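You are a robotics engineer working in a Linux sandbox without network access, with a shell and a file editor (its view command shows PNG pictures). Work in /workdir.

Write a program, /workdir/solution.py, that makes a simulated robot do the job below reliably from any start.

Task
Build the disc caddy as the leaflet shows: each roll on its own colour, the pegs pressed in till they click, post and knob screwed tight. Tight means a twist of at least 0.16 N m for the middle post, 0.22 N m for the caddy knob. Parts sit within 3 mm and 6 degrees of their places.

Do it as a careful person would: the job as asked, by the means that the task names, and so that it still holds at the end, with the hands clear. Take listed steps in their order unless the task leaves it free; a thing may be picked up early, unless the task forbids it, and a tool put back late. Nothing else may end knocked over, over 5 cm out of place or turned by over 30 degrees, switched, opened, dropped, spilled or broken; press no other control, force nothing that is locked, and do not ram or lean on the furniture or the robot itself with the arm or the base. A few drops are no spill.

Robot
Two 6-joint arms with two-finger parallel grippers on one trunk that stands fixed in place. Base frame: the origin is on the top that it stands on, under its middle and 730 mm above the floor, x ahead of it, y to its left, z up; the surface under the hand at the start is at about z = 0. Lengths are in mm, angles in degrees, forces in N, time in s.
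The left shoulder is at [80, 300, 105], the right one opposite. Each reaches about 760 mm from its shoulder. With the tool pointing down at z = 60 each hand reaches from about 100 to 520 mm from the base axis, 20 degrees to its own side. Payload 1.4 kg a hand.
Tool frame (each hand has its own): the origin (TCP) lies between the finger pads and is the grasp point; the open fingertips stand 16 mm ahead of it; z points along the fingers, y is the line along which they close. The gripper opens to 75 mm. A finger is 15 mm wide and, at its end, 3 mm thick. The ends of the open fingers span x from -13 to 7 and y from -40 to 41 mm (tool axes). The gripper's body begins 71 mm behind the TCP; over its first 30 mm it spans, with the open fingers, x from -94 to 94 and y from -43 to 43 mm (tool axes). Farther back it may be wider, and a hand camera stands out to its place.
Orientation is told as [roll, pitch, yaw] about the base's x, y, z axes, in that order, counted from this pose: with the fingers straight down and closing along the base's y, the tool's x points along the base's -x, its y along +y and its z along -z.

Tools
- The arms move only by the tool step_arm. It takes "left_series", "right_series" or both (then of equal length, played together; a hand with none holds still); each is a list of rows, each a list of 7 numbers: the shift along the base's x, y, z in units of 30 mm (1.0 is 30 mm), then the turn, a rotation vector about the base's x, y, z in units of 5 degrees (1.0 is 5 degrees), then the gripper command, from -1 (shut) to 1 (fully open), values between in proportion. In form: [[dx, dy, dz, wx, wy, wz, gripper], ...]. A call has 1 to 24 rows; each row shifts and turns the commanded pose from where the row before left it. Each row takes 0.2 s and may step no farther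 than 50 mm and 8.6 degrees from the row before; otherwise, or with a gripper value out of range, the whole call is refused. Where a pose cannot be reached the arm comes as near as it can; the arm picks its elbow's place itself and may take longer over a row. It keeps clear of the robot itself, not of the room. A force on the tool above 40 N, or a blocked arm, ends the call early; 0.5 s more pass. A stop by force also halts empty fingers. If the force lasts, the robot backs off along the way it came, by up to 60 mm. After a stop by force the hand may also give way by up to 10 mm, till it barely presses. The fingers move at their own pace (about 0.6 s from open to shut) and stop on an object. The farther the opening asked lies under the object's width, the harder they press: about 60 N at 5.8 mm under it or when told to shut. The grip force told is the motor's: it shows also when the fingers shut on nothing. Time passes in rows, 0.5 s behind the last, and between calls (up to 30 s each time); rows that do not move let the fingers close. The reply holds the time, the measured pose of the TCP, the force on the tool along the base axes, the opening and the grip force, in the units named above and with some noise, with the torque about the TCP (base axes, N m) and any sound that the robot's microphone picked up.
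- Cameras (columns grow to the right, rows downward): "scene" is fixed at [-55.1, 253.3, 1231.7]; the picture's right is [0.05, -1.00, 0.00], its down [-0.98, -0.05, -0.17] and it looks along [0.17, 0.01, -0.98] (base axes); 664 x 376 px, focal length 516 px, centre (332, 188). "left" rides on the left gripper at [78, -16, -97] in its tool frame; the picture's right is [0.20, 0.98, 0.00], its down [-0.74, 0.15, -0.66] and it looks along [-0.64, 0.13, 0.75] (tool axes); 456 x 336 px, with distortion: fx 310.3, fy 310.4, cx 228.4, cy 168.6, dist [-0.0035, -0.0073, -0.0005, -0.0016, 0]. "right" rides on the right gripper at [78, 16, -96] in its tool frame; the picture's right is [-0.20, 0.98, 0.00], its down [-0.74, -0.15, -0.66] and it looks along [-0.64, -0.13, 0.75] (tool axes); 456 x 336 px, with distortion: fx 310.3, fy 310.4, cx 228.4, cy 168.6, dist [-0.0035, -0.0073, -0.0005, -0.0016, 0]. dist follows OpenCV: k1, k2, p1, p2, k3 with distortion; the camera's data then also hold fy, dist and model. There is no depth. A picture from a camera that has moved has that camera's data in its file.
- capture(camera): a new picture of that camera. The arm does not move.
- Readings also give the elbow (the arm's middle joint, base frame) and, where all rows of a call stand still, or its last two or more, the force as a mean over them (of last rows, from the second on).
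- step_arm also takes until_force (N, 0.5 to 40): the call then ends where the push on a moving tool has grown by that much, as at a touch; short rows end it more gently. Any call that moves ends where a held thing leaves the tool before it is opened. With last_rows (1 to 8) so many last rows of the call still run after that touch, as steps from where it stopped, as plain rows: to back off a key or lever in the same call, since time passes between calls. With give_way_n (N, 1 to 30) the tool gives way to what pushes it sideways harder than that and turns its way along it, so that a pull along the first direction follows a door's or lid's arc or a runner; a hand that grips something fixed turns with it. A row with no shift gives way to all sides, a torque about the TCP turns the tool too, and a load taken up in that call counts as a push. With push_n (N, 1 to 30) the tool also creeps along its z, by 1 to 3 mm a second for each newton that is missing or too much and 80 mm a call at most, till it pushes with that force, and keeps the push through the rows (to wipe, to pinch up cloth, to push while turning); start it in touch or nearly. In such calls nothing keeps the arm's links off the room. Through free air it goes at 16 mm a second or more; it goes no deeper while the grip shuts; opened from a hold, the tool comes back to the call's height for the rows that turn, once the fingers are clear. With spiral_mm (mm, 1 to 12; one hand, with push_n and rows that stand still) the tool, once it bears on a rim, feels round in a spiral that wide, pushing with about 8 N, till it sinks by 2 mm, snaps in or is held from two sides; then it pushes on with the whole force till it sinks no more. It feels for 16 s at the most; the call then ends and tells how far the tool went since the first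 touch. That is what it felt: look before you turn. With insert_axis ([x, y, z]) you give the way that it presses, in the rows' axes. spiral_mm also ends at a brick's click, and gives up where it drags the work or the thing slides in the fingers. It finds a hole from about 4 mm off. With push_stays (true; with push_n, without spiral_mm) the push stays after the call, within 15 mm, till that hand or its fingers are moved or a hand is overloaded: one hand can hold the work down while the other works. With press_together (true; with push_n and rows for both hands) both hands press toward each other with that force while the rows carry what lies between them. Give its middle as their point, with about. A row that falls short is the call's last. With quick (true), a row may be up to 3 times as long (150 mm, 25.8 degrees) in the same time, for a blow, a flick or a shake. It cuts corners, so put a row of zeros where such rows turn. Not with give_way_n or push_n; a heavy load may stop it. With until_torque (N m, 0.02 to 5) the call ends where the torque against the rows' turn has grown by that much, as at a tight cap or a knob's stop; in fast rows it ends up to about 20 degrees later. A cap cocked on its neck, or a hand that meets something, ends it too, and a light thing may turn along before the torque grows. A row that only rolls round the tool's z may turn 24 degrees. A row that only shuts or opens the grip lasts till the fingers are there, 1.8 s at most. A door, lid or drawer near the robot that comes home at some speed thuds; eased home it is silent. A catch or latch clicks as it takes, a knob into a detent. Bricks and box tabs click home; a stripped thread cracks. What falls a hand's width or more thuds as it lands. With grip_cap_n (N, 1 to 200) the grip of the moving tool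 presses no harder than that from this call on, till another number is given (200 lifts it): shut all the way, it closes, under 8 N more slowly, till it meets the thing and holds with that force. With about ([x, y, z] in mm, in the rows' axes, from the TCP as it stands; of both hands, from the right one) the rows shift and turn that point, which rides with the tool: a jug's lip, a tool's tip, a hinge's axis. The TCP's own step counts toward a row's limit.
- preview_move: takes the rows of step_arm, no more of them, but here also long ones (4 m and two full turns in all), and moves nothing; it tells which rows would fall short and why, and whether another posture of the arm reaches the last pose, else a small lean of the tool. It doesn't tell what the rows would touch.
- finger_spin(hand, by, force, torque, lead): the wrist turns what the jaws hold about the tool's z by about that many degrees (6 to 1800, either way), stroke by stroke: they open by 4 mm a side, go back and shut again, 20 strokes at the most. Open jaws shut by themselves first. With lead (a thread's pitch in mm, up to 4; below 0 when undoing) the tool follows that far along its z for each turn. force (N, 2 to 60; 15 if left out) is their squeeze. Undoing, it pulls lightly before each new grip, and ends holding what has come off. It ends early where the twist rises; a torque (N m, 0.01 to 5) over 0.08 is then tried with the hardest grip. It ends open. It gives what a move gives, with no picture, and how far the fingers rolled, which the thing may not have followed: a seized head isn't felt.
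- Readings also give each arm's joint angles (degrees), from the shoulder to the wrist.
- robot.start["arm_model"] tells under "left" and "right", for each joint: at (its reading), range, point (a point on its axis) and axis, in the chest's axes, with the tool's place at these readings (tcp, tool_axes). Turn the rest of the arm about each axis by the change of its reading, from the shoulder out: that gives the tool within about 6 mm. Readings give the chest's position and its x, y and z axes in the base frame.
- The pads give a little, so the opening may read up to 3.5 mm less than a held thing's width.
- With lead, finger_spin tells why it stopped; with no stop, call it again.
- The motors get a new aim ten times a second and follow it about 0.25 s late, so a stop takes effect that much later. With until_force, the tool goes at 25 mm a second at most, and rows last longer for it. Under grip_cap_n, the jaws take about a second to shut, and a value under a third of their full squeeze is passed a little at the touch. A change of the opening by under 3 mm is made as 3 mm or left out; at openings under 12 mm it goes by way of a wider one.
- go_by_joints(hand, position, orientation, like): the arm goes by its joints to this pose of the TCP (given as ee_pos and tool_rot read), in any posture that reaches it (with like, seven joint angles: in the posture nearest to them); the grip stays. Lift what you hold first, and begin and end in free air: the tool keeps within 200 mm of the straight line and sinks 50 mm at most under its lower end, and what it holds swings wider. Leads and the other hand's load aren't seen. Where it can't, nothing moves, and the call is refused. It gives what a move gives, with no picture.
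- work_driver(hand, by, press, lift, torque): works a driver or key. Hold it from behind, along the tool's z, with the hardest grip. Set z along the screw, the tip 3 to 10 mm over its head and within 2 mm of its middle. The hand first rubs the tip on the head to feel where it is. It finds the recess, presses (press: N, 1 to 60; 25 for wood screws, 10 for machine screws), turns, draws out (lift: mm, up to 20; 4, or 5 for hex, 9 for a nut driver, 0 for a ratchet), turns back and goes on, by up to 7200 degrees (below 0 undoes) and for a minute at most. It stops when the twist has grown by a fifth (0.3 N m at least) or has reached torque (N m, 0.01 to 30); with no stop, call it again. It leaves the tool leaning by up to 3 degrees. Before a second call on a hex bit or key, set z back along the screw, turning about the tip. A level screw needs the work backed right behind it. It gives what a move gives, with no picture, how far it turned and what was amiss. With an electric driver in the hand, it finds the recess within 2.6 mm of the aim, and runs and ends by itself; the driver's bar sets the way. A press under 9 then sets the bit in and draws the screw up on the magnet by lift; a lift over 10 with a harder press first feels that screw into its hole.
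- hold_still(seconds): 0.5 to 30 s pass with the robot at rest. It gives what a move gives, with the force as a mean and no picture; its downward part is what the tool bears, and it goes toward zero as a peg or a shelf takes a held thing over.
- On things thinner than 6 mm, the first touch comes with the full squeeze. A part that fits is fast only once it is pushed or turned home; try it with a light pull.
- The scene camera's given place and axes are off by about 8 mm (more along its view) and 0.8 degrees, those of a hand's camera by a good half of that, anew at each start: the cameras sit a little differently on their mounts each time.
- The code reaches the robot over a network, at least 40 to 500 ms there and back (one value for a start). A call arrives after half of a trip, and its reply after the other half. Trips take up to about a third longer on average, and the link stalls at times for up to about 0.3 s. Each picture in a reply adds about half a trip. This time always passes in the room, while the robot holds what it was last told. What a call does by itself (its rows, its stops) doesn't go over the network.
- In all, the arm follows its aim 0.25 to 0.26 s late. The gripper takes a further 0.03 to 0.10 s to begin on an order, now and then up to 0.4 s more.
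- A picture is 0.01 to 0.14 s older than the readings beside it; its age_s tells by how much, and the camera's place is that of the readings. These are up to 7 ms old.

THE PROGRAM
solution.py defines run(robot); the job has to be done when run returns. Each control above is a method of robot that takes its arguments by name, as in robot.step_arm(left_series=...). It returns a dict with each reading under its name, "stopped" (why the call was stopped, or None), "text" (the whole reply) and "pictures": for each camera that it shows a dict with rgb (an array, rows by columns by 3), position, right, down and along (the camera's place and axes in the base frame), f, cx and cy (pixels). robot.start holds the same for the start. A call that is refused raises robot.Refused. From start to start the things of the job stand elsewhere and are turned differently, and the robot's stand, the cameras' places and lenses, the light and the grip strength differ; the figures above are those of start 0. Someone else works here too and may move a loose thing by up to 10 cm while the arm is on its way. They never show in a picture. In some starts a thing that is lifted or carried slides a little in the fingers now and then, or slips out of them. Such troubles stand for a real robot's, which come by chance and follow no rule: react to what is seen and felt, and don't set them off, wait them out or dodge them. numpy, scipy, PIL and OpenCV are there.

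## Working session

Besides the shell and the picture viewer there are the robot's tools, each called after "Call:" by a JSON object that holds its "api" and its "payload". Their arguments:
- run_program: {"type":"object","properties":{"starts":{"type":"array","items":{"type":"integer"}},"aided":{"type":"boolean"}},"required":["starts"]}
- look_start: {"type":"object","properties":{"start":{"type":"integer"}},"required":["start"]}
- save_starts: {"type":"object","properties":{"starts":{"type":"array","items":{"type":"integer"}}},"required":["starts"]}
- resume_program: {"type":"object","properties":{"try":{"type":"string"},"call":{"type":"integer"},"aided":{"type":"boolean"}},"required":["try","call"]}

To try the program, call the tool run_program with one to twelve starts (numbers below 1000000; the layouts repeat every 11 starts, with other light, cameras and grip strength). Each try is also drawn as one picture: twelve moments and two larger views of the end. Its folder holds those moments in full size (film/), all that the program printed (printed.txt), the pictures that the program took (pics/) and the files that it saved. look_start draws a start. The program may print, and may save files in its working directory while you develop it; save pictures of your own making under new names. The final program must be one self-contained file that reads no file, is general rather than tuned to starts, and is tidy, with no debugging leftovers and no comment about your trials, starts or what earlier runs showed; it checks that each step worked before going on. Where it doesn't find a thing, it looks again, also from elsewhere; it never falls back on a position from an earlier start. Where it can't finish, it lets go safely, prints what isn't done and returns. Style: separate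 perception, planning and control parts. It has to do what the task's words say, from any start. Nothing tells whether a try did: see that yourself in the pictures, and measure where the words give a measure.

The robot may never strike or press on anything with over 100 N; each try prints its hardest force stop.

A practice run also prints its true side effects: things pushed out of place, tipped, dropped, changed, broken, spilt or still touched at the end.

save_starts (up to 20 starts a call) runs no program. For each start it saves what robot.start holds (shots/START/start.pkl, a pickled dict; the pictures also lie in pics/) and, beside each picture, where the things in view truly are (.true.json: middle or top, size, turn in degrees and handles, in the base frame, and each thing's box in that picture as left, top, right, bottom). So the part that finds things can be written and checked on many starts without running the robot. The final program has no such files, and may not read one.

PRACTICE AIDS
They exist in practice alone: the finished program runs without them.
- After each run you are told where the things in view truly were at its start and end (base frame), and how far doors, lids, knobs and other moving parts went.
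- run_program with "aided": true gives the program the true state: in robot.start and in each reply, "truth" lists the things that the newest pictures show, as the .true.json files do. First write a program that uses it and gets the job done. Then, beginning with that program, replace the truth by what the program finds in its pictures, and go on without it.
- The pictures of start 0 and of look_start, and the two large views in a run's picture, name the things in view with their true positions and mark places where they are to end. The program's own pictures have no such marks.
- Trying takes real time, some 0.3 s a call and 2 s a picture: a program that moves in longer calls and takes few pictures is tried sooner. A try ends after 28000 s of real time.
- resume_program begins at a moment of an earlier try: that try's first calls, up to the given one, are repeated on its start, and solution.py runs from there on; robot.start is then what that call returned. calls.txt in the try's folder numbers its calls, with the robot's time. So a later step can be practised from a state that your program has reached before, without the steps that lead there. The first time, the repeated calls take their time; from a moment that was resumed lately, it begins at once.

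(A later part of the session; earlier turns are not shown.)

```bash
cd /workdir && cat src/70_skills*
```

```text
# ======================================================================================
# Control: what one arm can do
# ======================================================================================

GUARD = 22.0
NEIGHBOURHOOD = 135.0
SEARCH_PATTERN = [(0, 0), (0, 0), (-1.5, 0), (1.5, 0), (0, 1.4), (0, -1.4), (-3, 0), (3, 0), (0, 0)]
TURNING_SQUEEZE, SNUG, WRIST_FRICTION = 15.0, 0.15, 0.12
PEG_ON_RIM = 11.5


class Worker:
    """An arm with its camera and what it holds: the part, and that part's pose in the tool's axes."""

    def __init__(self, arm, other, world):
        self.arm, self.other, self.world = arm, other, world
        self.part = self.held = self.gripped = self.slack = self.aim = None
        self.seat, self.yaw, self.awkward = np.eye(4), 0.0, False

    def planner(self, *but):
        return Planner(self.arm, self.other, self.world, but)

    # ---- Moving and looking about

    @property
    def load(self):
        return NO_LOAD if self.part is None else load_points(self.part.shape, self.held)

    @property
    def carried(self):
        return Thing(self.part.shape, self.arm.tool @ self.held)

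    def go(self, goal):
        if goal is None:
            raise Trouble("a pose is out of reach")
        self.aim = goal
        self.arm.travel(self.planner().route(self.arm.tool, goal, self.load))
        self.aim = None

    def sink_to(self, goal, **options):
        """Go down the vertical through a pose."""
        self.aim = goal
        self.arm.follow(self.planner().upright_path(goal, self.arm.tool[2, 3], goal[2, 3]), 20, 1, **options)
        if self.arm.hindered or self.arm.tool[2, 3] > goal[2, 3] + 25:
            raise Trouble("something is in the way down")
        self.aim = None

    def rise(self):
        self.go(self.planner().gate(self.arm.tool, np.vstack([hand_points(FULL_OPENING), self.load])))

    def park(self):
        self.go(self.planner().parking_pose())

    def views_from(self, poses):
        views = []
        for pose in poses:
            try:
                self.arm.travel(self.planner().route(self.arm.tool, pose, self.load))
            except Trouble:
                continue
            views.append(self.arm.look().without([] if self.part is None else [self.carried]))
        if views and not self.arm.calibrated:
            self.arm.cast = colour_cast(views)
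        return self.arm.revise(views)

    def scan(self, count, spots=None):
        """Pictures of some spots, or of all the table round this arm."""
        self.rise()
        if self.part is None:
            self.arm.set_jaws(0)
        return self.views_from(self.planner().survey_poses(self.arm.lens, count, spots))

    def calibrate(self, centre):
        """Learn the arm's errors and its camera's cast by looking at the base from all round. Gives the views."""
        arm, world = self.arm, self.world
        self.rise()
        arm.set_jaws(FULL_OPENING)
        views = self.views_from(self.planner().calibration_poses(centre, 8))
        sightings = [(view.angles, world.sight_base(view)) for view in views]
        sightings = [sighting for sighting in sightings if sighting[1] is not None]
        if len(sightings) < 4:
            raise Trouble("the base cannot be seen well enough")
        arm.model, base, misfits = arm.model.calibrated(sightings)
        note("calibrated", arm.side, len(sightings), arm.model.errors, base[:3, 3], misfits)  # DEV
        if world.base.pose is None:
            world.set_base(base)
        else:
            arm.model = arm.model.shifted_to(base, world.base.pose)
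        arm.calibrated = True
        return arm.revise(views)

    # ---- Taking and letting go

    def sight(self, part, reach):
        """A loose part's pose as the camera has it now."""
        view = self.arm.look()
        seen = self.world.locate(view, part, reach)
        if seen is None:
            self.world.lose(part)
            raise Trouble(f"the {part.kind.name} is not where it was")
        return seen

    def pick(self, part, grip):
        """Grip a part where it stands, and lift it a little."""
        arm, kind, planner = self.arm, part.kind, self.planner(part)
        _, yaw = planner.taking(kind, grip, part.position)
        opening = kind.grip_width + ROOM_TO_TAKE
        self.go(planner.viewing_pose(arm.masked(arm.lens, opening), part.position, kind.height, yaw))
        arm.set_jaws(opening, grip_cap_n=kind.squeeze)
        foot = self.sight(part, 16)[:3, 3]
        self.go(planner.reachable(raised(holding(grip, pose_of(foot), yaw), kind.height - kind.grip_height + 18)))
        self.sink_to(holding(grip, pose_of(self.sight(part, 8)[:3, 3]), yaw), until_force=GUARD)
        for _ in range(3):
            seen = self.sight(part, 5)
            grasp = holding(grip, pose_of(seen[:3, 3]), yaw)
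            miss = length(carry(grasp, PAD) - carry(arm.tool, PAD))
            note("grasp miss", miss, difference(grasp, arm.tool)[3:])  # DEV
            arm.settle(grasp, PAD, 0.9, 3)
            if miss < 3:
                break
        held = inverse(arm.tool) @ seen
        arm.set_jaws(0)
        note("opening", arm.opening, arm.read("finger_force"), "held", held[:3, 3])  # DEV
        if abs(arm.opening - kind.grip_width + 1) > 4:
            part.last_seen = part.position
            self.world.take_up(part)
            raise Trouble(f"the fingers did not get the {kind.name}")
        self.part, self.awkward = part, False
        self.held = self.gripped = squared(held)
        self.world.take_up(part)
        if arm.glide(raised(arm.tool, 15), 12):
            raise Trouble(f"the {kind.name} did not come up")

    def release(self):
        """Open the fingers on a part that stands at its seat."""
        part, self.part = self.part, None
        part.pose = self.seat @ pose_of(max(self.gap, 0) * UP)
        self.relax()
        self.arm.set_jaws(part.kind.grip_width + ROOM_TO_LET_GO)

    def relax(self):
        if self.slack is not None:
            self.arm.ease(self.slack)
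        self.slack = None

    def back_off(self):
        """After trouble: stop pushing, give up a part that is no longer in the fingers, and rise."""
        arm = self.arm
        if self.aim is not None:
            self.world.setbacks.append(self.aim)
        self.relax()
        if self.part is None:
            if arm.jaw == -1 and arm.opening > 5:
                arm.set_jaws(arm.opening + 12)
        elif arm.holds_something():
            self.held = self.gripped = self.world.search_held(arm.look(), arm.tool, self.part, self.held)
        else:
            self.part.last_seen, self.part = carry(arm.tool, self.held[:3, 3]), None
        self.rise()

    # ---- Bringing a part to its seat

    @property
    def gap(self):
        """How far the foot of the held part is above the seat."""
        return (inverse(self.seat) @ self.arm.tool @ self.held)[2, 3]

    def over_seat(self, gap):
        return holding(self.held, self.seat @ pose_of(gap * UP), self.yaw)

    def require_grip(self, good, complaint):
        if not good:
            self.awkward = True
            raise Trouble(f"the {self.part.kind.name} {complaint}")

    def check_load(self, view):
        """Measure the held part, starting from how it was gripped or had last clearly slid."""
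        held = self.world.locate_held(view, self.arm.tool, self.part, self.gripped)
        if held is None:
            raise Trouble(f"the {self.part.kind.name} is not seen in the fingers")
        self.held = held
        if length(difference(held, self.gripped)[:3]) > 3:
            self.gripped = held

    def align(self, needed=True):
        """Measure the held part and the base in one picture."""
        view = self.arm.look()
        self.check_load(view)
        base = self.world.locate_base(view, self.carried)
        if base is not None:
            self.seat = base @ pose_of(self.part.seat)
        elif needed:
            self.world.base_in_doubt = True
            raise Trouble("the base is not where it was")

    def bring(self, yaw=None):
        """Carry the held part to just above where it meets the caddy."""
        kind, planner = self.part.kind, self.planner()
        self.seat = self.world.base.pose @ pose_of(self.part.seat)
        merit, self.yaw = planner.giving(kind, self.held, self.seat[:3, 3]) if yaw is None else (1, yaw)
        note("bring", kind.name, round(merit), "twist", round(self.yaw - self.arm.model.bearing(self.seat[:3, 3])))  # DEV
        self.require_grip(merit > -1.5, "cannot be brought to its place in this grip")
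        self.go(planner.highest(self.over_seat(kind.entry + 7), 38))
        self.align()
        self.sink_to(self.over_seat(kind.entry + 7))
        self.hover()

    def hover(self, shift=(0, 0)):
        """Line the held part up just above where it meets the caddy, shifted ahead and to the left."""
        for _ in range(3):
            self.align()
            self.seat = shifted(self.seat, rot_z(self.yaw) @ (*shift, 0))
            goal, foot = self.over_seat(self.part.kind.entry + 4.5), self.held[:3, 3]
            miss = length((carry(goal, foot) - carry(self.arm.tool, foot))[:2])
            self.arm.settle(goal, foot)
            note("aligned", round(miss, 1), (inverse(self.seat) @ self.arm.tool @ self.held)[:3, 3])  # DEV
            if miss < 4:
                break

    def lower(self, gaps):
        """Go down through heights above the seat, until something holds the part up."""
        self.slack = self.arm.strain
        for gap in gaps:
            stopped = self.arm.glide(self.over_seat(gap), 8, rest=1)
            note("down", gap, (inverse(self.seat) @ self.arm.tool @ self.held)[:3, 3], self.arm.read("ft_force"))  # DEV
            if stopped:
                raise Trouble(f"stopped on the way down: {stopped}")
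            if self.gap > max(gap, 0) + 5.5:
                break

    def tries(self):
        """Yield with the held part over its seat; if asked for more, lift it off the rim and hover beside that."""
        for attempt, shift in enumerate(SEARCH_PATTERN):
            if attempt:
                note("rim", (inverse(self.seat) @ self.arm.tool @ self.held)[:3, 3])  # DEV
                self.relax()
                self.arm.glide(self.over_seat(self.gap + 5))
                self.hover(shift)
            yield
        raise Trouble(f"the {self.part.kind.name} does not go down")

    def seek(self, gaps, goal):
        """Lower the held part until its gap is under goal."""
        for _ in self.tries():
            self.lower(gaps)
            if self.gap < goal:
                return

    def put_down(self, spot):
        """Stand the held part on the table."""
        part, planner = self.part, self.planner()
        self.seat = pose_of(spot)
        _, self.yaw = planner.giving(part.kind, self.held, spot)
        self.go(planner.reachable(self.over_seat(50)))
        self.check_load(self.arm.look())
        self.sink_to(self.over_seat(12))
        self.arm.settle(self.over_seat(10), self.held[:3, 3], 1.5, 3)
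        self.lower([3, -6])
        self.release()
        part.pose = standing(spot)
        self.sight(part, 8)

    def lay_down(self, spot):
        """Lower the held part, however it hangs, till it meets the table, and let go."""
        planner = self.planner()
        self.go(planner.overhead(spot, self.arm.model.bearing(spot), 0))
        self.arm.follow(planner.upright_path(self.arm.tool, self.arm.tool[2, 3], 20), 20, 1, until_force=GUARD / 2)
        self.arm.set_jaws(FULL_OPENING)
        self.part.last_seen, self.part = spot, None

    def confirm(self, part, gap, below, above):
        """Look whether a part that has been let go stands where it should. Gives its pose and its gap."""
        found = self.world.locate_seated(self.arm.look(), part, gap)
        if found is None or length(found[1][:2]) > 2.5 or length(found[1][3:5]) > 4 or not below < found[1][2] < above:
            raise Trouble(f"the {part.kind.name} does not sit right")
        return found[0], found[1][2]

    def set_in(self):
        """Put the held part into its pocket or over the rod."""
        part, entry = self.part, self.part.kind.entry
        self.bring()
        self.seek([entry - 6, *np.arange(entry - 16, 5, -12), 2, -2.5], 3)
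        self.release()
        self.confirm(part, 0, -6, 8)
        self.world.set_mounted(part)

    def press(self, forces):
        self.arm.ease(self.slack)
        self.arm.press(self.held[:3, 3], forces)
        note("pressed", (inverse(self.seat) @ self.arm.tool @ self.held)[:3, 3], self.arm.clicked or None)  # DEV

    def enter_socket(self):
        """Find the socket's hole: there a moderate push takes the peg well below the rim."""
        rim = PEG_ON_RIM
        for _ in self.tries():
            self.lower([3])
            rim = min(max(rim, self.gap), PEG_ON_RIM + 3)
            if self.gap < rim - 1:
                self.press((9, 14))
                if self.arm.clicked or self.gap < rim - 5:
                    return

    def grip_anew(self):
        """Take a fresh hold of a peg that stands in its socket, as it may have slid up between the pads."""
        self.relax()
        self.arm.set_jaws(PEG.grip_width + ROOM_TO_LET_GO)
        self.arm.settle(self.over_seat(4), PAD, 1.0, 3)
        self.slack = self.arm.strain
        self.arm.set_jaws(0)

    def press_in(self):
        """Press the held peg into its socket till it clicks."""
        arm, part = self.arm, self.part
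        self.bring()
        arm.clicked = False
        self.enter_socket()
        for attempt in range(3):
            if arm.clicked or length((self.carried.position - self.seat[:3, 3])[:2]) > 6:
                break
            if attempt:
                self.grip_anew()
            self.press(range(19, 45, 5))
        if not arm.clicked:
            raise Trouble("the peg did not click")
        self.release()
        self.world.set_mounted(part)

    # ---- Screwing

    def turn_to(self, yaw, centre, pace=40.0, **options):
        """Turn the hand about the vertical through centre. Gives the reason for an early end, or None."""
        arm = self.arm
        twist = (yaw_of(arm.tool) - arm.model.bearing(centre) + 180) % 360 - 180
        return arm.follow(turning_path(arm.model, arm.tool, centre, yaw - arm.model.bearing(centre) - twist), pace, **options)

    def start_thread(self):
        """Set the held part on its thread and give it a first turn."""
        part, kind = self.part, self.part.kind
        foot = carry(self.world.base.pose, part.seat + (kind.entry + 4) * UP)
        first, last = self.planner().widest_stroke(kind, self.held, foot)
        note("first stroke", first, last)  # DEV
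        self.require_grip(abs(self.arm.opening - kind.grip_width) < 5, "hangs by its thin end")
        self.require_grip(first - last > 40, "cannot be turned in this grip")
        self.bring(min(first - 5, (first + last) / 2 + 60))
        self.seek([kind.entry - 5, kind.catch - 5], kind.catch + 4)
        self.turn_to(max(last, self.yaw - 120), self.seat[:3, 3], 15, until_torque=SNUG)
        note("started", (inverse(self.seat) @ self.arm.tool @ self.held)[:3, 3], self.arm.read("ft_force"))  # DEV
        self.release()
        part.threaded = True

    def tighten(self, kind, centre, first, last):
        """Turn on in small steps, reading the twist at rest. Gives whether it has passed the tight one for sure."""
        twists = []
        for yaw in np.arange(first - 5, max(last, first - 75), -5):
            self.turn_to(yaw, centre, 6, rest=2)
            twists.append(self.arm.read("wrist_torque")[2] - WRIST_FRICTION)
            if twists[-1] > kind.tight + 0.08:
                break
        note("twists", np.array(twists) + WRIST_FRICTION)  # DEV
        return max(twists) > kind.tight + 0.03

    def screw_tight(self, part):
        """Turn a part that has caught its thread down to its seat, stroke by stroke, and tighten it."""
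        arm, kind = self.arm, part.kind
        grip, first, last = self.planner(part).best_strokes(kind, part.position)
        opening, gap = kind.grip_width + ROOM_TO_TAKE, part.position[2] - part.seat[2]
        note("strokes", first, last, grip[:3, 2])  # DEV
        arm.set_jaws(opening)
        self.go(self.planner().reachable(raised(holding(grip, pose_of(part.position), first), 25)))
        foot, gap = self.confirm(part, gap, -3, kind.catch + 5)
        self.sink_to(holding(grip, pose_of(foot[:3, 3]), first), until_force=GUARD)
        snug = False
        for stroke in range(int((kind.catch + 4) / THREAD_LEAD * 360 / (first - last)) + 4):
            if snug or stroke % 3 == 0:
                foot, gap = self.confirm(part, gap, -4, kind.catch + 5)
            centre = foot[:3, 3]
            arm.settle(holding(grip, pose_of(centre), first), PAD, 1.0, 3)
            arm.set_jaws(0, grip_cap_n=200 if snug else TURNING_SQUEEZE)
            tight = snug and self.tighten(kind, centre, first, last)
            stopped = not snug and self.turn_to(last, centre, until_torque=SNUG)
            note("stroke", stroke, snug, bool(stopped), round(yaw_of(arm.tool) - first), arm.read("wrist_torque"), arm.read("ft_force"), arm.opening)  # DEV
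            arm.set_jaws(opening)
            if tight and gap < 4:
                return self.world.set_mounted(part)
            snug = bool(stopped)
            self.turn_to(first, centre)
        raise Trouble(f"the {kind.name} does not get tight")
```

```bash
cd /workdir && cat src/80_job* && cat t63.py && cat sm.sh && cat final.sh && cat mk.sh
```

```text
# ======================================================================================
# The job
# ======================================================================================

ATTEMPTS = 8


class Job:
    """The leaflet's steps. The arm nearer to the base builds; the other hands it what it cannot reach."""

    def __init__(self, robot):
        self.robot = robot
        self.world = World(View(robot.start["pictures"]["scene"]))
        left, right = Arm(robot, "left"), Arm(robot, "right")
        self.builder, self.helper = Worker(left, right, self.world), Worker(right, left, self.world)

    def build(self):
        self.persist(self.survey)
        for step in self.world.steps:
            while parts := [part for part in step if not part.mounted]:
                part = self.choose(parts)
                note("=====", part.kind.name)  # DEV
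                self.persist(self.mount, part)
                checkpoint(self, str(sum(part.mounted for part in self.world.parts)))  # DEV

    def choose(self, parts):
        """Of the parts of one step, one that can be taken straight to its seat, those hemmed in by the room first.

        Any peg may go into any socket."""
        known = [part for part in parts if part.pose is not None]
        known.sort(key=lambda part: self.world.room.clearance(part.position[None]))
        for part, place in itertools.product(known, parts):
            if part.kind is place.kind and len(parts) > 1:
                seat = carry(self.world.base.pose, place.seat)
                if self.builder.planner(part).best_grip(part.kind, part.position, seat) is not None:
                    part.seat, place.seat = place.seat, part.seat
                    return part
        return parts[0]

    @contextlib.contextmanager
    def tolerating_trouble(self):
        try:
            yield
        except (Trouble, self.robot.Refused) as trouble:
            print(f"Trouble: {trouble}")
            note("TROUBLE", trouble)  # DEV

    def persist(self, step, *arguments):
        """Do a step; after trouble, back off and try again."""
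        for attempt in range(ATTEMPTS):
            with self.tolerating_trouble():
                for worker in (self.helper, self.builder) if attempt else ():
                    worker.back_off()
                return step(*arguments)
        raise Trouble("giving up after too many attempts at one step")

    def survey(self):
        """Find the base, calibrate the nearer arm on it, and find the parts."""
        for _ in range(2):
            self.helper.park()
            views = self.builder.scan(10)
            base, score = max((search_base([view]) for view in views), key=lambda found: found[1])
            note("base", base[:3, 3], score)  # DEV
            reach = [length(base[:3, 3] - worker.arm.model.foot) for worker in (self.builder, self.helper)]
            if score > FOUND and reach[0] < reach[1] + 30:
                close_views = self.builder.calibrate(base[:3, 3])
                return self.world.take_in(self.builder.arm.revise(views) + close_views[::3])
            self.builder, self.helper = self.helper, self.builder
        raise Trouble("the base is not found")

    def call_helper(self):
        self.builder.park()
        if not self.helper.arm.calibrated:
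            self.helper.calibrate(self.world.base.position)

    def find(self, part):
        """Look for a part round where it was last seen, then all over the table with each arm."""
        world = self.world
        if part.last_seen is not None:
            spots = spots_round(part.last_seen, NEIGHBOURHOOD, 30)
            if world.search_again(self.builder.scan(3, spots), part, part.last_seen):
                return
        if world.search_again(self.builder.scan(10), part):
            return
        self.call_helper()
        views = self.helper.scan(8)
        self.helper.park()
        if not world.search_again(views, part):
            part.last_seen = world.base.position
            raise Trouble(f"the {part.kind.name} is not found")

    def find_base(self):
        views = self.builder.scan(3, spots_round(self.world.base.position, NEIGHBOURHOOD, 30))
        if not self.world.search_base_again(views):
            raise Trouble("the base is not found")

    def relay(self, part, seat):
        """Stand a part where the builder can take it to its seat."""
        kind, builder = part.kind, self.builder.planner(part)
        for worker in (self.builder, self.helper):
            if worker is self.helper:
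                self.call_helper()
            planner = worker.planner(part)
            for spot in planner.free_spots(part, builder.model.foot)[:25]:
                grip = planner.best_grip(kind, part.position, spot)
                if grip is not None and builder.best_grip(kind, spot, seat) is not None:
                    worker.pick(part, grip)
                    worker.put_down(spot)
                    return worker.park() if worker is self.helper else None
        self.world.room.allow_closer()
        raise Trouble(f"the {kind.name} is out of reach")

    def set_aside(self, worker):
        """Stand the part in a hand on the table."""
        planner, part = worker.planner(), worker.part
        spots = (spot for spot in planner.free_spots(part, self.builder.arm.model.foot)
                 if planner.giving(part.kind, worker.held, spot)[0] > 0)
        spot = next(spots, None)
        if spot is None:
            raise Trouble(f"there is no room to put the {part.kind.name} down")
        worker.put_down(spot)

    def fetch(self, part):
        """Get a part into the builder's hand."""
        seat = carry(self.world.base.pose, part.seat)
        if part.pose is None:
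            self.find(part)
        grip = self.builder.planner(part).best_grip(part.kind, part.position, seat)
        if grip is None:
            self.relay(part, seat)
            grip = self.builder.planner(part).best_grip(part.kind, part.position, seat)
        if grip is None:
            raise Trouble(f"the {part.kind.name} cannot be taken")
        self.builder.pick(part, grip)

    def mount(self, part):
        builder = self.builder
        if self.helper.part is not None:
            self.set_aside(self.helper)
            self.helper.park()
        if self.world.base_in_doubt:
            self.find_base()
        if builder.part is not None and builder.awkward:
            self.set_aside(builder)
        if builder.part is None and not part.threaded:
            self.fetch(part)
        if part.kind is PEG:
            builder.press_in()
        elif not part.kind.tight:
            builder.set_in()
        else:
            if not part.threaded:
                builder.start_thread()
            builder.screw_tight(part)

    def clear_hand(self, worker):
        """Put down what a hand still holds, upright if that can be done, and take the hand away."""
        with self.tolerating_trouble():
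            worker.back_off()
            if worker.part is not None:
                self.set_aside(worker)
        if worker.part is not None:
            for spot in worker.planner().free_spots(worker.part, worker.arm.model.foot)[:ATTEMPTS]:
                with self.tolerating_trouble():
                    worker.lay_down(spot)
                    break
        with self.tolerating_trouble():
            worker.park()


def run(robot):
    job = Job(robot)
    job = resumed(robot, job)  # DEV
    try:
        with job.tolerating_trouble():
            job.build()
    finally:
        for worker in (job.builder, job.helper):
            job.clear_hand(worker)
    left = [part.kind.name for step in job.world.steps for part in step if not part.mounted]
    print("Not done: " + ", ".join(left) if left else "The caddy is built.")
import re,sys,glob,numpy as np
num=r'-?\d+\.?\d*(?:e-?\d+)?'
rows=[]
for f in sorted(glob.glob(f'runs/{sys.argv[1]}*/notes.txt')):
    L=open(f).read().split('\n'); cur=None; out=[]
    for l in L:
        if '=====' in l: cur=[] if 'peg' in l else None; out.append(cur) if cur is not None else None
        if cur is None: continue
        b=l.split('] ',1)[-1]
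        v=[float(x) for x in re.findall(num,b)]
        if b.startswith('down 3'): cur.append(f'g{v[3]:.1f}/{v[6]:.0f}')
        if b.startswith('press '): cur.append(f'{-v[2]:.1f}@{v[8]:.0f}'+('*' if 'True' in b else ''))
        if 'TROUBLE' in b: cur.append('T')
    print(f.split('/')[1])
    for c in out:
        if len(sys.argv)<3 or sum(x[0]=='g' for x in c)>1 or 'T' in c or float(c[0][1:].split('/')[0])>8: print('   ',' '.join(c))
    rows+=out
g=[float([x for x in c if x[0]=='g'][-1][1:].split('/')[0]) for c in rows if c and c[-1].endswith('*')]
print(len(rows),'in-hole gaps',np.histogram(g,np.arange(2,11))[0])
#!/bin/bash
# sm.sh RUNPREFIX : one line per try
for d in runs/$1_start*; do f=$d/notes.txt; echo "${d#runs/} snaps $(grep -c -E "! step_arm.*(snap|click)" $f) rims $(grep -c ' rim ' $f) cal $(grep -c calibrated $f) picks $(grep -c '] opening' $f) tw $(grep twists $f | sed 's/.* \([0-9.]*\) *\]$/\1/' | tr '\n' ' ') z $(grep 'seated post' $f | tail -1 | sed 's/.*post \[//' | awk '{print $3}') $(grep 'seated knob' $f | tail -1 | sed 's/.*knob \[//' | awk '{print $3}') $(grep -E '  ! ' $f | grep -c -E 'leant|crack|thud') $(grep -E 'TROUBLE' $f | cut -c1-60| tr '\n' ' ')"; done
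#!/bin/bash
# builds the tidy solution.py (no development log)
cd /workdir; cat src/*.py | grep -v '# DEV$' > solution.py
python - <<'P'
import ast,re
s=open('/workdir/solution.py').read(); t=ast.parse(s)
names=set()
for n in ast.walk(t):
    if isinstance(n,(ast.FunctionDef,ast.ClassDef)): names.add(n.name)
    elif isinstance(n,ast.Name) and isinstance(n.ctx,ast.Store): names.add(n.id)
    elif isinstance(n,ast.Attribute) and isinstance(n.ctx,ast.Store): names.add(n.attr)
    elif isinstance(n,ast.arg): names.add(n.arg)
    elif isinstance(n,ast.alias): names.add((n.asname or n.name).split('.')[0])
print('used once:',sorted(n for n in names if len(re.findall(r'\b'+n+r'\b',s))<2))
print('lines',s.count('\n'),'longest',max(map(len,s.split('\n'))),'over 120:',sum(len(l)>120 for l in s.split('\n')), 'dev words:',re.findall(r'\bnote\(|checkpoint|resumed|DEV',s))
P
#!/bin/bash
# usage: mk.sh [RUN CK CALL] [extra.py] -> solution.py with the development log
cd /workdir; cat src/*.py $4 devlog.py > solution.py
if [ -n "$1" ]; then echo "RESUME = ('$1', '$2', $3)" >> solution.py; else echo "RESUME = None" >> solution.py; fi
python -m py_compile solution.py
```

```bash
cd /workdir && cat src/30_models* && cat src/35_world*
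```

```text
# ======================================================================================
# The shapes of the hand and of the kit (origin at the foot of a thing, z up)
# ======================================================================================

# The robot's camera mast, the arms' feet and their plates, as cylinders (x, y, radius, top)
ROBOT_CYLINDERS = [(0, 0, 58, 70), (0, 0, 42, 150), (-35, 0, 45, 280), (-100, 0, 60, 900),
                   (60, 300, 52, 105), (60, -300, 52, 105), *((60, y, 42, 8) for y in (-365, -235, 235, 365))]
UPPER_ARM_RADIUS = 38.0
WRIST_MOTOR = np.array(list(itertools.product((0, 50, 100), (-33, 33), (-33, 35))), float)
FULL_OPENING = 75.0
PAD = np.array([-1.0, 0.0, 10.0])
# z, least x, greatest x, and the inner and outer face measured from half the opening
FINGER_LEVELS = [(16.2, -4.5, 6.4, 0.1, 2.9), (2.9, -16.6, 6.4, 0.1, 5.2), (-10.8, -29.3, 6.5, 1.0, 7.6),
                 (-28.0, -45.2, 6.6, 2.1, 14.7), (-39.0, -54.0, 7.0, 3.0, 19.5), (-50.0, -73.0, 7.0, 4.0, 24.5),
                 (-56.5, -94.0, 7.0, 4.5, 25.5), (-68.0, -94.0, 7.0, 4.5, 25.5)]
# The ranges of x, y and z of the gripper's body, its camera and the wrist
HAND_BOXES = [((-94, 7), (-43, 43), (-101, -62.5)), ((68, 102), (-32, 32), (-122, -88)),
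              ((-75, -13), (-31, 31), (-140, -101)), ((-13, 30), (-14, 14), (-145, -122)),
              ((30, 68), (-22, 22), (-130, -108)), ((-76, -12), (-32, 32), (-195, -140))]


def finger_sections(opening):
    """The fingers as 2 x 2 x 2 arrays of corners, tips first."""
    return [np.array([[[(x, side * (opening / 2 + y), level[0]) for y in level[3:]] for x in level[1:3]]
                      for level in pair])
            for pair in zip(FINGER_LEVELS, FINGER_LEVELS[1:]) for side in (-1, 1)]


def hand_sections(opening, boxes=HAND_BOXES):
    boxes = [np.array(list(itertools.product(*box)), float).reshape(2, 2, 2, 3) for box in boxes]
    return finger_sections(opening) + boxes


@functools.lru_cache
def hand_points(opening, spacing=20):
    """Points all over the surface of the hand."""
    points = []
    for corners in hand_sections(opening):
        sizes = [np.linalg.norm(np.diff(corners, axis=axis), axis=-1).max() for axis in range(3)]
        blends = [np.linspace([1, 0], [0, 1], int(size / spacing) + 2) for size in sizes]
        grid = np.einsum("ai,bj,ck,ijkd->abcd", *blends, corners)
        skin = np.ones(grid.shape[:3], bool)
        skin[1:-1, 1:-1, 1:-1] = False
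        points.append(grid[skin])
    return np.vstack(points)


def finger_shape(opening):
    """The outline of the dark fingers' ends, without their outer rear corners, which are cut away."""
    ends = [corners.reshape(8, 3)[[0, 2, 3, 4, 6, 7]] for corners in finger_sections(opening)[:6]]
    spans = [(3.5, 99), (-10, 2.3), (-27, -11.5)]
    return Shape([Piece(end, tuple(unit([1, 0.9, 0.7])), spans[k // 2]) for k, end in enumerate(ends)])


COLOURS = {"green": (80, 140, 95), "blue": (80, 120, 180), "pink": (190, 135, 140),
           "white": (190, 195, 205), "yellow": (190, 170, 60)}
TONES = {"green": (4.8, -0.36, 0.11), "blue": (4.85, -0.29, -0.4), "pink": (4.95, 0.25, 0.13),
         "white": (5.2, -0.03, -0.02), "yellow": (4.95, 0.1, 0.68),
         "walnut top": (4.1, 0.15, 0.19), "walnut side": (3.45, 0.29, 0.48),
         "brass top": (4.7, 0.19, 0.85), "brass side": (3.95, 0.38, 1.3), "bore": (3.2, 0.35, 0.7),
         "band": (3.95, 0.26, 0.53), "beech": (4.35, 0.22, 0.45), "under the lid": (4.65, 0.07, 0.15),
         "hole": (3.45, 0.28, 0.56), "table": (4.54, 0.21, 0.445)}

BASE_TOP, SOCKET_TOP, STUD_TOP = 22.0, 34.9, 36.0
THREAD_LEAD = 1.25
POCKETS = {colour: polar(57.8, 72 * k) for k, colour in enumerate(COLOURS)}
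SOCKETS = [polar(88.0, 72 * k + side * 15.92) for k in range(5) for side in (-1, 1)]
RACK_HOLES = [np.array([40.0 * k, 24.0 * side, 8.0]) for k in range(-2, 3) for side in (-1, 1)]


def base_shape():
    pieces = [turned_piece([(105.25, 0), (105.25, 21.15)], contrast=unit([1, 0.8, 0.4]), span=(18, 99))]
    from_brass = unit([-0.7, -0.7, 0.5])
    pieces.append(turned_piece([(3.45, BASE_TOP), (3.45, STUD_TOP)], contrast=from_brass))
    for colour, centre in POCKETS.items():
        to_wood = unit(np.subtract((60, 45, 45), COLOURS[colour]))
        pieces.append(turned_piece([(28.25, 26.2), (28.25, 26.65)], centre, contrast=to_wood))
    for centre in SOCKETS:
        pieces.append(turned_piece([(5.07, SOCKET_TOP)], centre, contrast=unit([1, 0.8, 0.1])))
        pieces.append(turned_piece([(6.75, BASE_TOP), (6.75, SOCKET_TOP)], centre, contrast=from_brass))
    sockets = [(x, y, 6.75, BASE_TOP, SOCKET_TOP) for x, y, _ in SOCKETS]
    return Shape(pieces, [(0, 0, 104, 0, 20.5), *sockets], [(0, 0, 106, 0, 27)])


def base_probe(filled):
    """The colours round the base: its pockets, or the tops of the rolls that stand in them."""
    return Probe.of([pair for colour, centre in POCKETS.items() for pair in rim_pairs(
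        *((25, 70) if colour in filled else (28, 26)), range(0, 360, 45), TONES[colour], 7, centre)])


BASE_SHAPE = base_shape()
BASE_EDGE = Probe.of(rim_pairs(105, 21, range(0, 360, 12), TONES["walnut top"], 7))
RACK_SHAPE = Shape([Piece(np.array([(x, y, 18.0) for x in (-100.2, 100.2) for y in (-42.1, 42.1)]))],
                   [(x, 0, 42, 0, 17) for x in (-58, -20, 20, 58)])
HOLE_SHAPE = Shape([Piece(np.array([(x, y, 10.0) for x in (-4.5, 4.5) for y in (-4.5, 4.5)]), unit([1, 0.8, 0.5]))])
HOLE_PROBE = Probe.of(rim_pairs(5, 10, range(0, 360, 60), TONES["hole"], 4.5))


@dataclass(eq=False)
class Kind:
    """What a sort of part looks like, how it is taken, and how far above its seat it meets the caddy.

    A part with a thread also has the height at which that catches, and the twist that makes it tight."""
    name: str
    shape: Shape
    probe: Probe
    grip_height: float
    grip_width: float
    squeeze: float
    pitches: tuple
    entry: float
    catch: float = 0.0
    tight: float = 0.0

    @property
    def height(self):
        return max(cylinder[4] for cylinder in self.shape.cylinders)


def roll_kind(colour):
    top, side = TONES[colour], np.subtract(TONES[colour], (0.6, 0, 0))
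    shape = Shape([turned_piece([(25, 0), (25, 48)])] + [turned_piece([(25, z)]) for z in (17, 31, 48)],
                  [(0, 0, 25, 0, 48)])
    probe = Probe.of(side_pairs(25, (8, 39), side, 4) + rim_pairs(25, 48, range(60, 301, 30), top, 5)
                     + seam_pairs(25, 24, 39, TONES["band"]) + seam_pairs(25, 39, 24, side)
                     + seam_pairs(25, 9, 24, side))
    return Kind(colour + " roll", shape, probe, 39, 50, 20, (8, 0, 16, 24, 32, -8, 40, -16, -24), 13)


ROLLS = {colour: roll_kind(colour) for colour in COLOURS}
POST = Kind(
    "post",
    Shape([turned_piece([(13.8, 0.7), (13.8, 92.3)]), turned_piece([(13.8, 16.5)]),
           turned_piece([(4, 92), (4, 142.2), (2.8, 143.7)])],
          [(0, 0, 13.8, 0, 92), (0, 0, 4, 92, 143)]),
    Probe.of(side_pairs(14, range(22, 90, 12), TONES["walnut side"], 4) + side_pairs(14, (7,), TONES["brass side"], 4)
             + seam_pairs(14, 7, 22, TONES["brass side"]) + seam_pairs(14, 22, 7, TONES["walnut side"])
             + side_pairs(4, (108, 124), TONES["brass side"], 4)),
    76, 28, 200, (0, 8, 16, 24, 32), 14, 6, 0.16)
PEG = Kind(
    "peg",
    Shape([turned_piece([(6, 10)] + [(6 * math.cos(a), 75 + 6 * math.sin(a)) for a in np.linspace(0, 1.5, 6)])],
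          [(0, 0, 4.8, 0, 10), (0, 0, 6, 10, 76), (0, 0, 3, 76, 80)]),
    Probe.of(side_pairs(6, range(18, 76, 8), TONES["beech"], 2.5)
             + [((0, y, 78), (-5, 2 * y, 84), TONES["beech"]) for y in (-2, 0, 2)]),
    62, 12, 200, (0, 8, 16, 24, 32), 10)
LID = Kind(
    "lid",
    Shape([turned_piece([(103.1, 0), (103.1, 4)]), turned_piece([(19.7, 4.3), (19.7, 25.9)]),
           turned_piece([(19.7, 25.9)]), turned_piece([(4.5, 26)])], [(0, 0, 19.7, 4.3, 26)], [(0, 0, 104, 0, 4)]),
    Probe.of(rim_pairs(104, 4, range(0, 360, 24), TONES["under the lid"], 7)
             + rim_pairs(20, 26, range(90, 271, 30), TONES["beech"], 5)
             + [(polar(30, a) + 4 * UP, polar(20, a) + 15 * UP, TONES["under the lid"]) for a in range(-60, 61, 20)]),
    16, 40, 200, (20, 24, 16, 28, 34, 8, 0), 52)
COLLAR = Kind(
    "collar",
    Shape([turned_piece([(12.6, 0), (12.6, 15.8)]), turned_piece([(5.2, 16)])], [(0, 0, 12.6, 0, 16)]),
    Probe.of(side_pairs(13, (4, 10), TONES["brass side"], 3) + rim_pairs(13, 16, range(90, 271, 45), TONES["brass top"], 4)
             + [(polar(13, a) + 6 * UP, polar(19, a), TONES["brass side"]) for a in (-40, 0, 40)]
             + [((0, 0, 16), (0, y, 16), TONES["bore"]) for y in (-9, 9)]),
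    12, 25, 200, (20, 24, 16, 28, 34, 8, 0), 26)
KNOB = Kind(
    "knob",
    Shape([turned_piece([(12.2, 0), (12.2, 14)]),
           turned_piece([(14.6, 14), (17.7, 18), (18, 23), (17.4, 31.2), (12.5, 35.2), (5, 37)])],
          [(0, 0, 12.2, 0, 14), (0, 0, 14.6, 14, 34), (0, 0, 17.4, 18, 31), (0, 0, 8, 30, 36)]),
    Probe.of(side_pairs(18, (20, 26), TONES["walnut side"], 4) + side_pairs(12, (3,), TONES["walnut side"], 4)
             + [(polar(9, a) + 35 * UP, polar(24, a) + 32 * UP, TONES["walnut top"]) for a in range(100, 261, 40)]
             + [(polar(12, a) + 5 * UP, polar(19, a), TONES["walnut side"]) for a in (-40, 0, 40)]),
    25, 36, 200, (20, 24, 16, 28, 34, 8, 0), 12, 8, 0.22)


# ======================================================================================
# Perception: what stands where
# ======================================================================================

FOUND = 0.3


@dataclass(eq=False)
class Thing:
    shape: Shape
    pose: np.ndarray = None

    @property
    def position(self):
        return self.pose[:3, 3]

    @property
    def cylinders(self):
        """Upright cylinders (x, y, radius, top) round the thing."""
        x, y, radius, _, top = self.shape.bulk.T
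        tops = carry(self.pose, np.c_[x, y, top])
        return np.c_[tops[:, :2], radius, tops[:, 2]]


@dataclass(eq=False)
class Part(Thing):
    """A part of the kit, with its place on the base. A peg also has its place in the rack."""
    kind: Kind = None
    seat: np.ndarray = None
    hole: np.ndarray = None
    threaded: bool = False
    mounted: bool = False
    last_seen: np.ndarray = None

    @staticmethod
    def of(kind, seat, hole=None):
        return Part(kind.shape, None, kind, np.array(seat, float), hole)


def standing(spot, yaw=0.0):
    return pose_of((spot[0], spot[1], 0), rot_z(yaw))


def levelled(pose):
    return standing(pose[:3, 3], heading(pose[:3, 0]))


def spots_round(point, reach, step=2.5):
    return table_spots(point[:2] - reach, point[:2] + reach + 1, step)


def find_mount(view, mount, opening):
    """Where the camera sits on the hand, from the fingers' outline in its picture."""
    shape, view = finger_shape(opening), view.seen_from(mount)
    starts = [pose_of(mount[:3, :2] @ shift) for shift in itertools.product((0, -7, 7), repeat=2)]
    fit = best_fit(fit_pose(view, shape, np.eye(4), [6, 6, 6, 0.02, 0.02, 0.02], reaches=(16, 12, 8, 5, 3, 2, 2),
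                            start=start) for start in starts)
    return shifted(mount, -fit.pose[:3, 3])


def search_base(views, filled=(), spots=None):
    """The likeliest level pose of the base, and its score."""
    spots = table_spots(TABLE_LOW, TABLE_HIGH, 5) if spots is None else spots
    centres = spots[np.argsort(-sifted_scores(views, BASE_EDGE, spots))[:250]]
    headings = np.arange(0, 360, 6.0)
    centres, headings = np.repeat(centres, len(headings), 0), np.tile(headings, len(centres))
    scores = probe_scores(views, base_probe(filled), centres, headings)
    return standing(centres[scores.argmax()], headings[scores.argmax()]), float(scores.max())


def search_rack(views, filled, free):
    """The likeliest pose of the rack, given which of its holes have pegs in them, and its score."""
    spots = table_spots(TABLE_LOW, TABLE_HIGH, 2.5)
    rows = len(np.unique(spots[:, 0]))
    maps, best = [], (None, 0.0)
    for probe in (HOLE_PROBE, PEG.probe):
        scores = sifted_scores(views, probe.lifted(RACK_HOLES[0][2]), spots) * free(spots)
        maps.append(np.pad(cv2.dilate(scores.reshape(rows, -1).astype(np.float32), np.ones((2, 2))), 40))
    for yaw in range(0, 360, 2):
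        corners = np.round(np.array(RACK_HOLES) @ rot_z(yaw).T / 2.5).astype(int) + 40
        total = np.mean([maps[full][i:i + rows, j:j + len(spots) // rows] for full, (i, j, _) in zip(filled, corners)], 0)
        if total.max() > best[1]:
            best = standing(spots[total.argmax()] - 1.25, yaw), float(total.max())
    return best


class World:
    """The kit as last seen. A part that is in the hand, or has not been found, has no pose."""

    def __init__(self, overview):
        self.room = Room(overview)
        self.base, self.rack = Thing(BASE_SHAPE), Thing(RACK_SHAPE)
        self.post = Part.of(POST, BASE_TOP * UP)
        self.rolls = {colour: Part.of(ROLLS[colour], POCKETS[colour] + BASE_TOP * UP) for colour in COLOURS}
        self.pegs = [Part.of(PEG, socket + (SOCKET_TOP - 10.5) * UP, hole) for socket, hole in zip(SOCKETS, RACK_HOLES)]
        self.lid, self.collar, self.knob = Part.of(LID, 114 * UP), Part.of(COLLAR, 140 * UP), Part.of(KNOB, 156 * UP)
        self.footprints, self.setbacks, self.base_in_doubt = [], [], False

    @property
    def parts(self):
        return [*self.rolls.values(), self.post, self.lid, self.collar, self.knob, *self.pegs]

    @property
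    def steps(self):
        """The parts of each step, in the leaflet's order."""
        return [[self.post], list(self.rolls.values()), self.pegs, [self.lid], [self.collar], [self.knob]]

    @property
    def filled(self):
        return [colour for colour, roll in self.rolls.items() if roll.mounted]

    @property
    def caddy_shape(self):
        return BASE_SHAPE.joined((part.shape, part.seat) for part in self.parts if part.mounted)

    def things(self, *but):
        return [thing for thing in (self.base, self.rack, *self.parts) if thing.pose is not None and thing not in but]

    def cylinders(self, *but):
        return np.vstack([np.zeros((0, 4))] + [thing.cylinders for thing in self.things(*but)])

    def free(self, spots, *but):
        """Which spots of the table are not taken by a known thing or by the robot."""
        free = np.ones(len(spots), bool)
        for x, y, radius, _ in [*self.cylinders(*but), *ROBOT_CYLINDERS]:
            free &= np.hypot(spots[:, 0] - x, spots[:, 1] - y) > radius + 4
        return free

    def kit_area(self, step):
        """Spots of the table that lie between places where things of the kit have stood."""
        hull = cv2.convexHull(np.array(self.footprints, np.float32))
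        spots = table_spots(TABLE_LOW, TABLE_HIGH, step)
        return spots[[cv2.pointPolygonTest(hull, spot.tolist(), False) >= 0 for spot in spots]]

    def set_base(self, pose):
        self.base.pose = levelled(pose)
        for part in self.parts:
            if part.mounted:
                part.pose = self.base.pose @ pose_of(part.seat)

    def set_mounted(self, part):
        part.mounted, part.pose = True, self.base.pose @ pose_of(part.seat)

    def take_up(self, part):
        part.pose = part.hole = None

    def lose(self, part):
        """Forget where a part is, and with a peg in the rack also the rack and its other pegs."""
        lost = [part] if part.hole is None else [peg for peg in self.pegs if peg.hole is not None]
        for thing in lost:
            thing.last_seen, thing.pose = (part if part.hole is None else self.rack).position, None
        if part.hole is not None:
            self.rack.pose = None

    def set_rack(self, pose):
        self.rack.pose = levelled(pose)
        for peg in self.pegs:
            if peg.hole is not None:
                peg.pose = self.rack.pose @ pose_of(peg.hole)

    def search(self, views, part, spots=None):
        """Search the table for a loose part. Gives whether it was found."""
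        spots = table_spots(TABLE_LOW, TABLE_HIGH, 2.5) if spots is None else spots
        spots = spots[self.free(spots, part)]
        scores = sifted_scores(views, part.kind.probe, spots)
        note("search", part.kind.name, [(*spots[k].round().tolist(), round(float(scores[k]), 2)) for k in peaks(scores, spots, 30, 2)])  # DEV
        if len(spots) == 0 or scores.max() < FOUND:
            return False
        part.pose = standing(spots[scores.argmax()])
        return True

    def search_pegs(self, views):
        """Search the table for the rack with the pegs that are still in it."""
        pegs = [peg for peg in self.pegs if peg.hole is not None]
        pose, score = search_rack(views, [peg in pegs for peg in self.pegs],
                                  lambda spots: self.free(spots, self.rack, *pegs))
        note("rack", pose[:3, 3], heading(pose[:3, 0]), score)  # DEV
        if score > 0.8 * FOUND:
            self.set_rack(pose)
        return score > 0.8 * FOUND

    def search_again(self, views, part, near=None):
        if part.hole is not None:
            return self.search_pegs(views)
        views = [view.without(self.things(part, self.lid)) for view in views]
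        return self.search(views, part, None if near is None else spots_round(near, 160))

    def search_base_again(self, views):
        """Search for the base round where it was. Gives whether it was found."""
        pose, _ = search_base(views, self.filled, spots_round(self.base.position, 130, 5))
        fit = best_fit(fit_pose(view, self.caddy_shape, pose, [10, 10, 1.5, 0.4, 0.4, 5], (), (14, 10, 6, 4, 3, 2, 2),
                                start=start) for view in views for start in (pose, self.base.pose))
        note("base again", difference(fit.pose, self.base.pose), fit.support, fit.count)  # DEV
        if fit.support > 0.5:
            self.set_base(fit.pose)
            self.base_in_doubt = False
        return fit.support > 0.5

    def sight_base(self, view):
        """The base's pose in the axes of a camera whose own pose is only roughly known, or None."""
        pose, score = search_base([view], self.filled)
        fit = fit_pose(view, self.caddy_shape, pose, [30, 30, 30, 6, 6, 6], reaches=(20, 14, 10, 6, 4, 3, 2, 2))
        return inverse(view.pose) @ fit.pose if score > 0.2 and fit.support > 0.6 else None

    def take_in(self, views):
        """Search a survey for all that has not been found yet."""
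        for part in self.parts:
            if part.pose is None and part.hole is None:
                self.search(views, part)
        if self.rack.pose is None:
            self.search_pegs(views)
        self.room.refine_walls(views)
        self.room.add_leaflets(views, self.cylinders())
        note("walls", self.room.left, self.room.right)  # DEV
        self.footprints += [thing.position[:2] for thing in self.things()]

    def locate(self, view, part, reach=10.0):
        """Measure a loose part that is expected within reach of where it was. Gives its pose in this picture, or None."""
        if part.hole is not None:
            return self.locate_in_rack(view, part)
        spots, height = spots_round(part.position, reach), part.position[2]
        scores = probe_scores([view], part.kind.probe.lifted(height), spots)
        guess = raised(standing(spots[scores.argmax()]), height)
        fit = best_fit(fit_pose(view, part.shape, part.pose, [reach, reach, 1.2, 0.3, 0.3, 0.01], self.things(part),
                                (8, 5, 3, 2, 2), start=start) for start in (part.pose, guess))
        note("locate", part.kind.name, fit.pose[:3, 3] - part.position, round(fit.support, 2), fit.count, round(scores.max(), 2))  # DEV
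        if fit.support + scores.max() < 0.75 or fit.count < 12:
            return None
        part.pose = raised(standing(fit.pose[:3, 3]), height)
        return fit.pose

    def locate_in_rack(self, view, part):
        """Measure the rack with its pegs and its empty holes, and then one peg."""
        pegs = [peg for peg in self.pegs if peg.hole is not None]
        shape = RACK_SHAPE.joined((PEG.shape if peg in pegs else HOLE_SHAPE, hole) for peg, hole in zip(self.pegs, RACK_HOLES))
        starts = [shifted(self.rack.pose, aside * view.pose[:3, 0] * [1, 1, 0]) for aside in (0, -10, 10)]
        fit = best_fit(fit_pose(view, shape, self.rack.pose, [8, 8, 1.5, 0.4, 0.4, 4], self.things(self.rack, *pegs),
                                (10, 7, 5, 3, 2, 2), start=start) for start in starts)
        note("rack", difference(fit.pose, self.rack.pose), round(fit.support, 2), fit.count)  # DEV
        if fit.support < 0.55:
            return None
        self.set_rack(fit.pose)
        expected = fit.pose @ pose_of(part.hole)
        fit = fit_pose(view, part.shape, expected, [0.6, 0.6, 0.2, 0.3, 0.3, 0.01], self.things(part), (4, 3, 2, 2))
        note("in rack", difference(fit.pose, expected), round(fit.support, 2), fit.count)  # DEV
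        return fit.pose if fit.support > 0.45 else expected

    def locate_base(self, view, load=None):
        """Measure the base with what is on it. Gives its pose as this picture has it, or None."""
        mounted = [part for part in self.parts if part.mounted]
        others = self.things(self.base, *mounted) + ([] if load is None else [load])
        fit = fit_pose(view, self.caddy_shape, self.base.pose, [4, 4, 1.5, 0.4, 0.4, 3], others, (14, 8, 5, 3, 2, 2))
        note("base", difference(fit.pose, self.base.pose), round(fit.support, 2), fit.count)  # DEV
        if fit.support < 0.4 or fit.count < 40:
            return None
        self.set_base(fit.pose)
        return fit.pose

    def locate_seated(self, view, part, gap):
        """Measure a part that is about gap above its seat. Gives its pose and its offset from the seat, or None."""
        expected = self.base.pose @ pose_of(part.seat + gap * UP)
        part.pose = None
        base = self.locate_base(view, Thing(part.shape, expected))
        if base is None:
            part.pose = expected
            return None
        seat = base @ pose_of(part.seat)
        fit = best_fit(fit_pose(view, part.shape, raised(seat, gap), [0.8, 0.8, 5, 1, 1, 0.01], self.things(),
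                                start=raised(seat, gap + rise)) for rise in (-3, 0, 3, 6))
        offset = difference(inverse(seat) @ fit.pose, np.eye(4))
        note("seated", part.kind.name, offset, round(fit.support, 2), fit.count)  # DEV
        part.pose = self.base.pose @ pose_of(part.seat + offset[:3])
        return (fit.pose, offset) if fit.support > 0.55 else None

    def locate_held(self, view, tool, part, held):
        """Measure a part's pose in the tool's axes, or None. It can slide and tip between the pads."""
        pose, pads = tool @ held, tool @ pose_of(PAD)
        fit = fit_pose(view, part.shape, pose, [1.0, 0.3, 2.0, 0.3, 0.5, 0.1], self.things(), (8, 5, 3, 2, 2), pads)
        starts = [raised(swung(pose, pads[:3, 3], turn(tip * tool[:3, 1])), -slide)
                  for slide in (0, 4, 8, 13) for tip in (0, -8, 8)]
        slid = best_fit(fit_pose(view, part.shape, pose, [4, 0.3, 8, 0.3, 5, 0.1], self.things(), (8, 5, 3, 2, 2),
                                 pads, start) for start in starts)
        note("held", part.kind.name, *(x for f in (fit, slid) for x in (difference(inverse(tool) @ f.pose, held), round(f.support, 2), f.count)))  # DEV
        if slid.support > fit.support + 0.2 and slid.count > fit.count:
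            fit = slid
        return inverse(tool) @ fit.pose if fit.support > 0.45 else None

    def search_held(self, view, tool, part, held):
        """The likeliest pose in the tool's axes of a part that may have slid or swung far between the pads."""
        pads = tool @ pose_of(PAD)
        if fit_pose(view, part.shape, tool @ held, [1, 0.3, 2, 0.3, 0.5, 0.1], self.things(), frame=pads).support > 0.7:
            return held
        slides = np.arange(-12, part.kind.height - part.kind.grip_height, 6)
        starts = [swung(tool @ held @ pose_of(-slide * UP), pads[:3, 3], turn(tip * tool[:3, 1]))
                  for slide in slides for tip in (0, -10, 10, -22, 22, -35, 35, -50, 50, -70, 70, -90, 90)]
        fit = max((fit_pose(view, part.shape, start, [4, 0.3, 4, 0.3, 5, 0.1], self.things(), (8, 5, 3, 2, 2), pads)
                   for start in starts), key=lambda fit: fit.count * fit.support ** 2)
        note("held search", part.kind.name, difference(inverse(tool) @ fit.pose, held), round(fit.support, 2), fit.count)  # DEV
        return inverse(tool) @ fit.pose if fit.support > 0.6 else held
```

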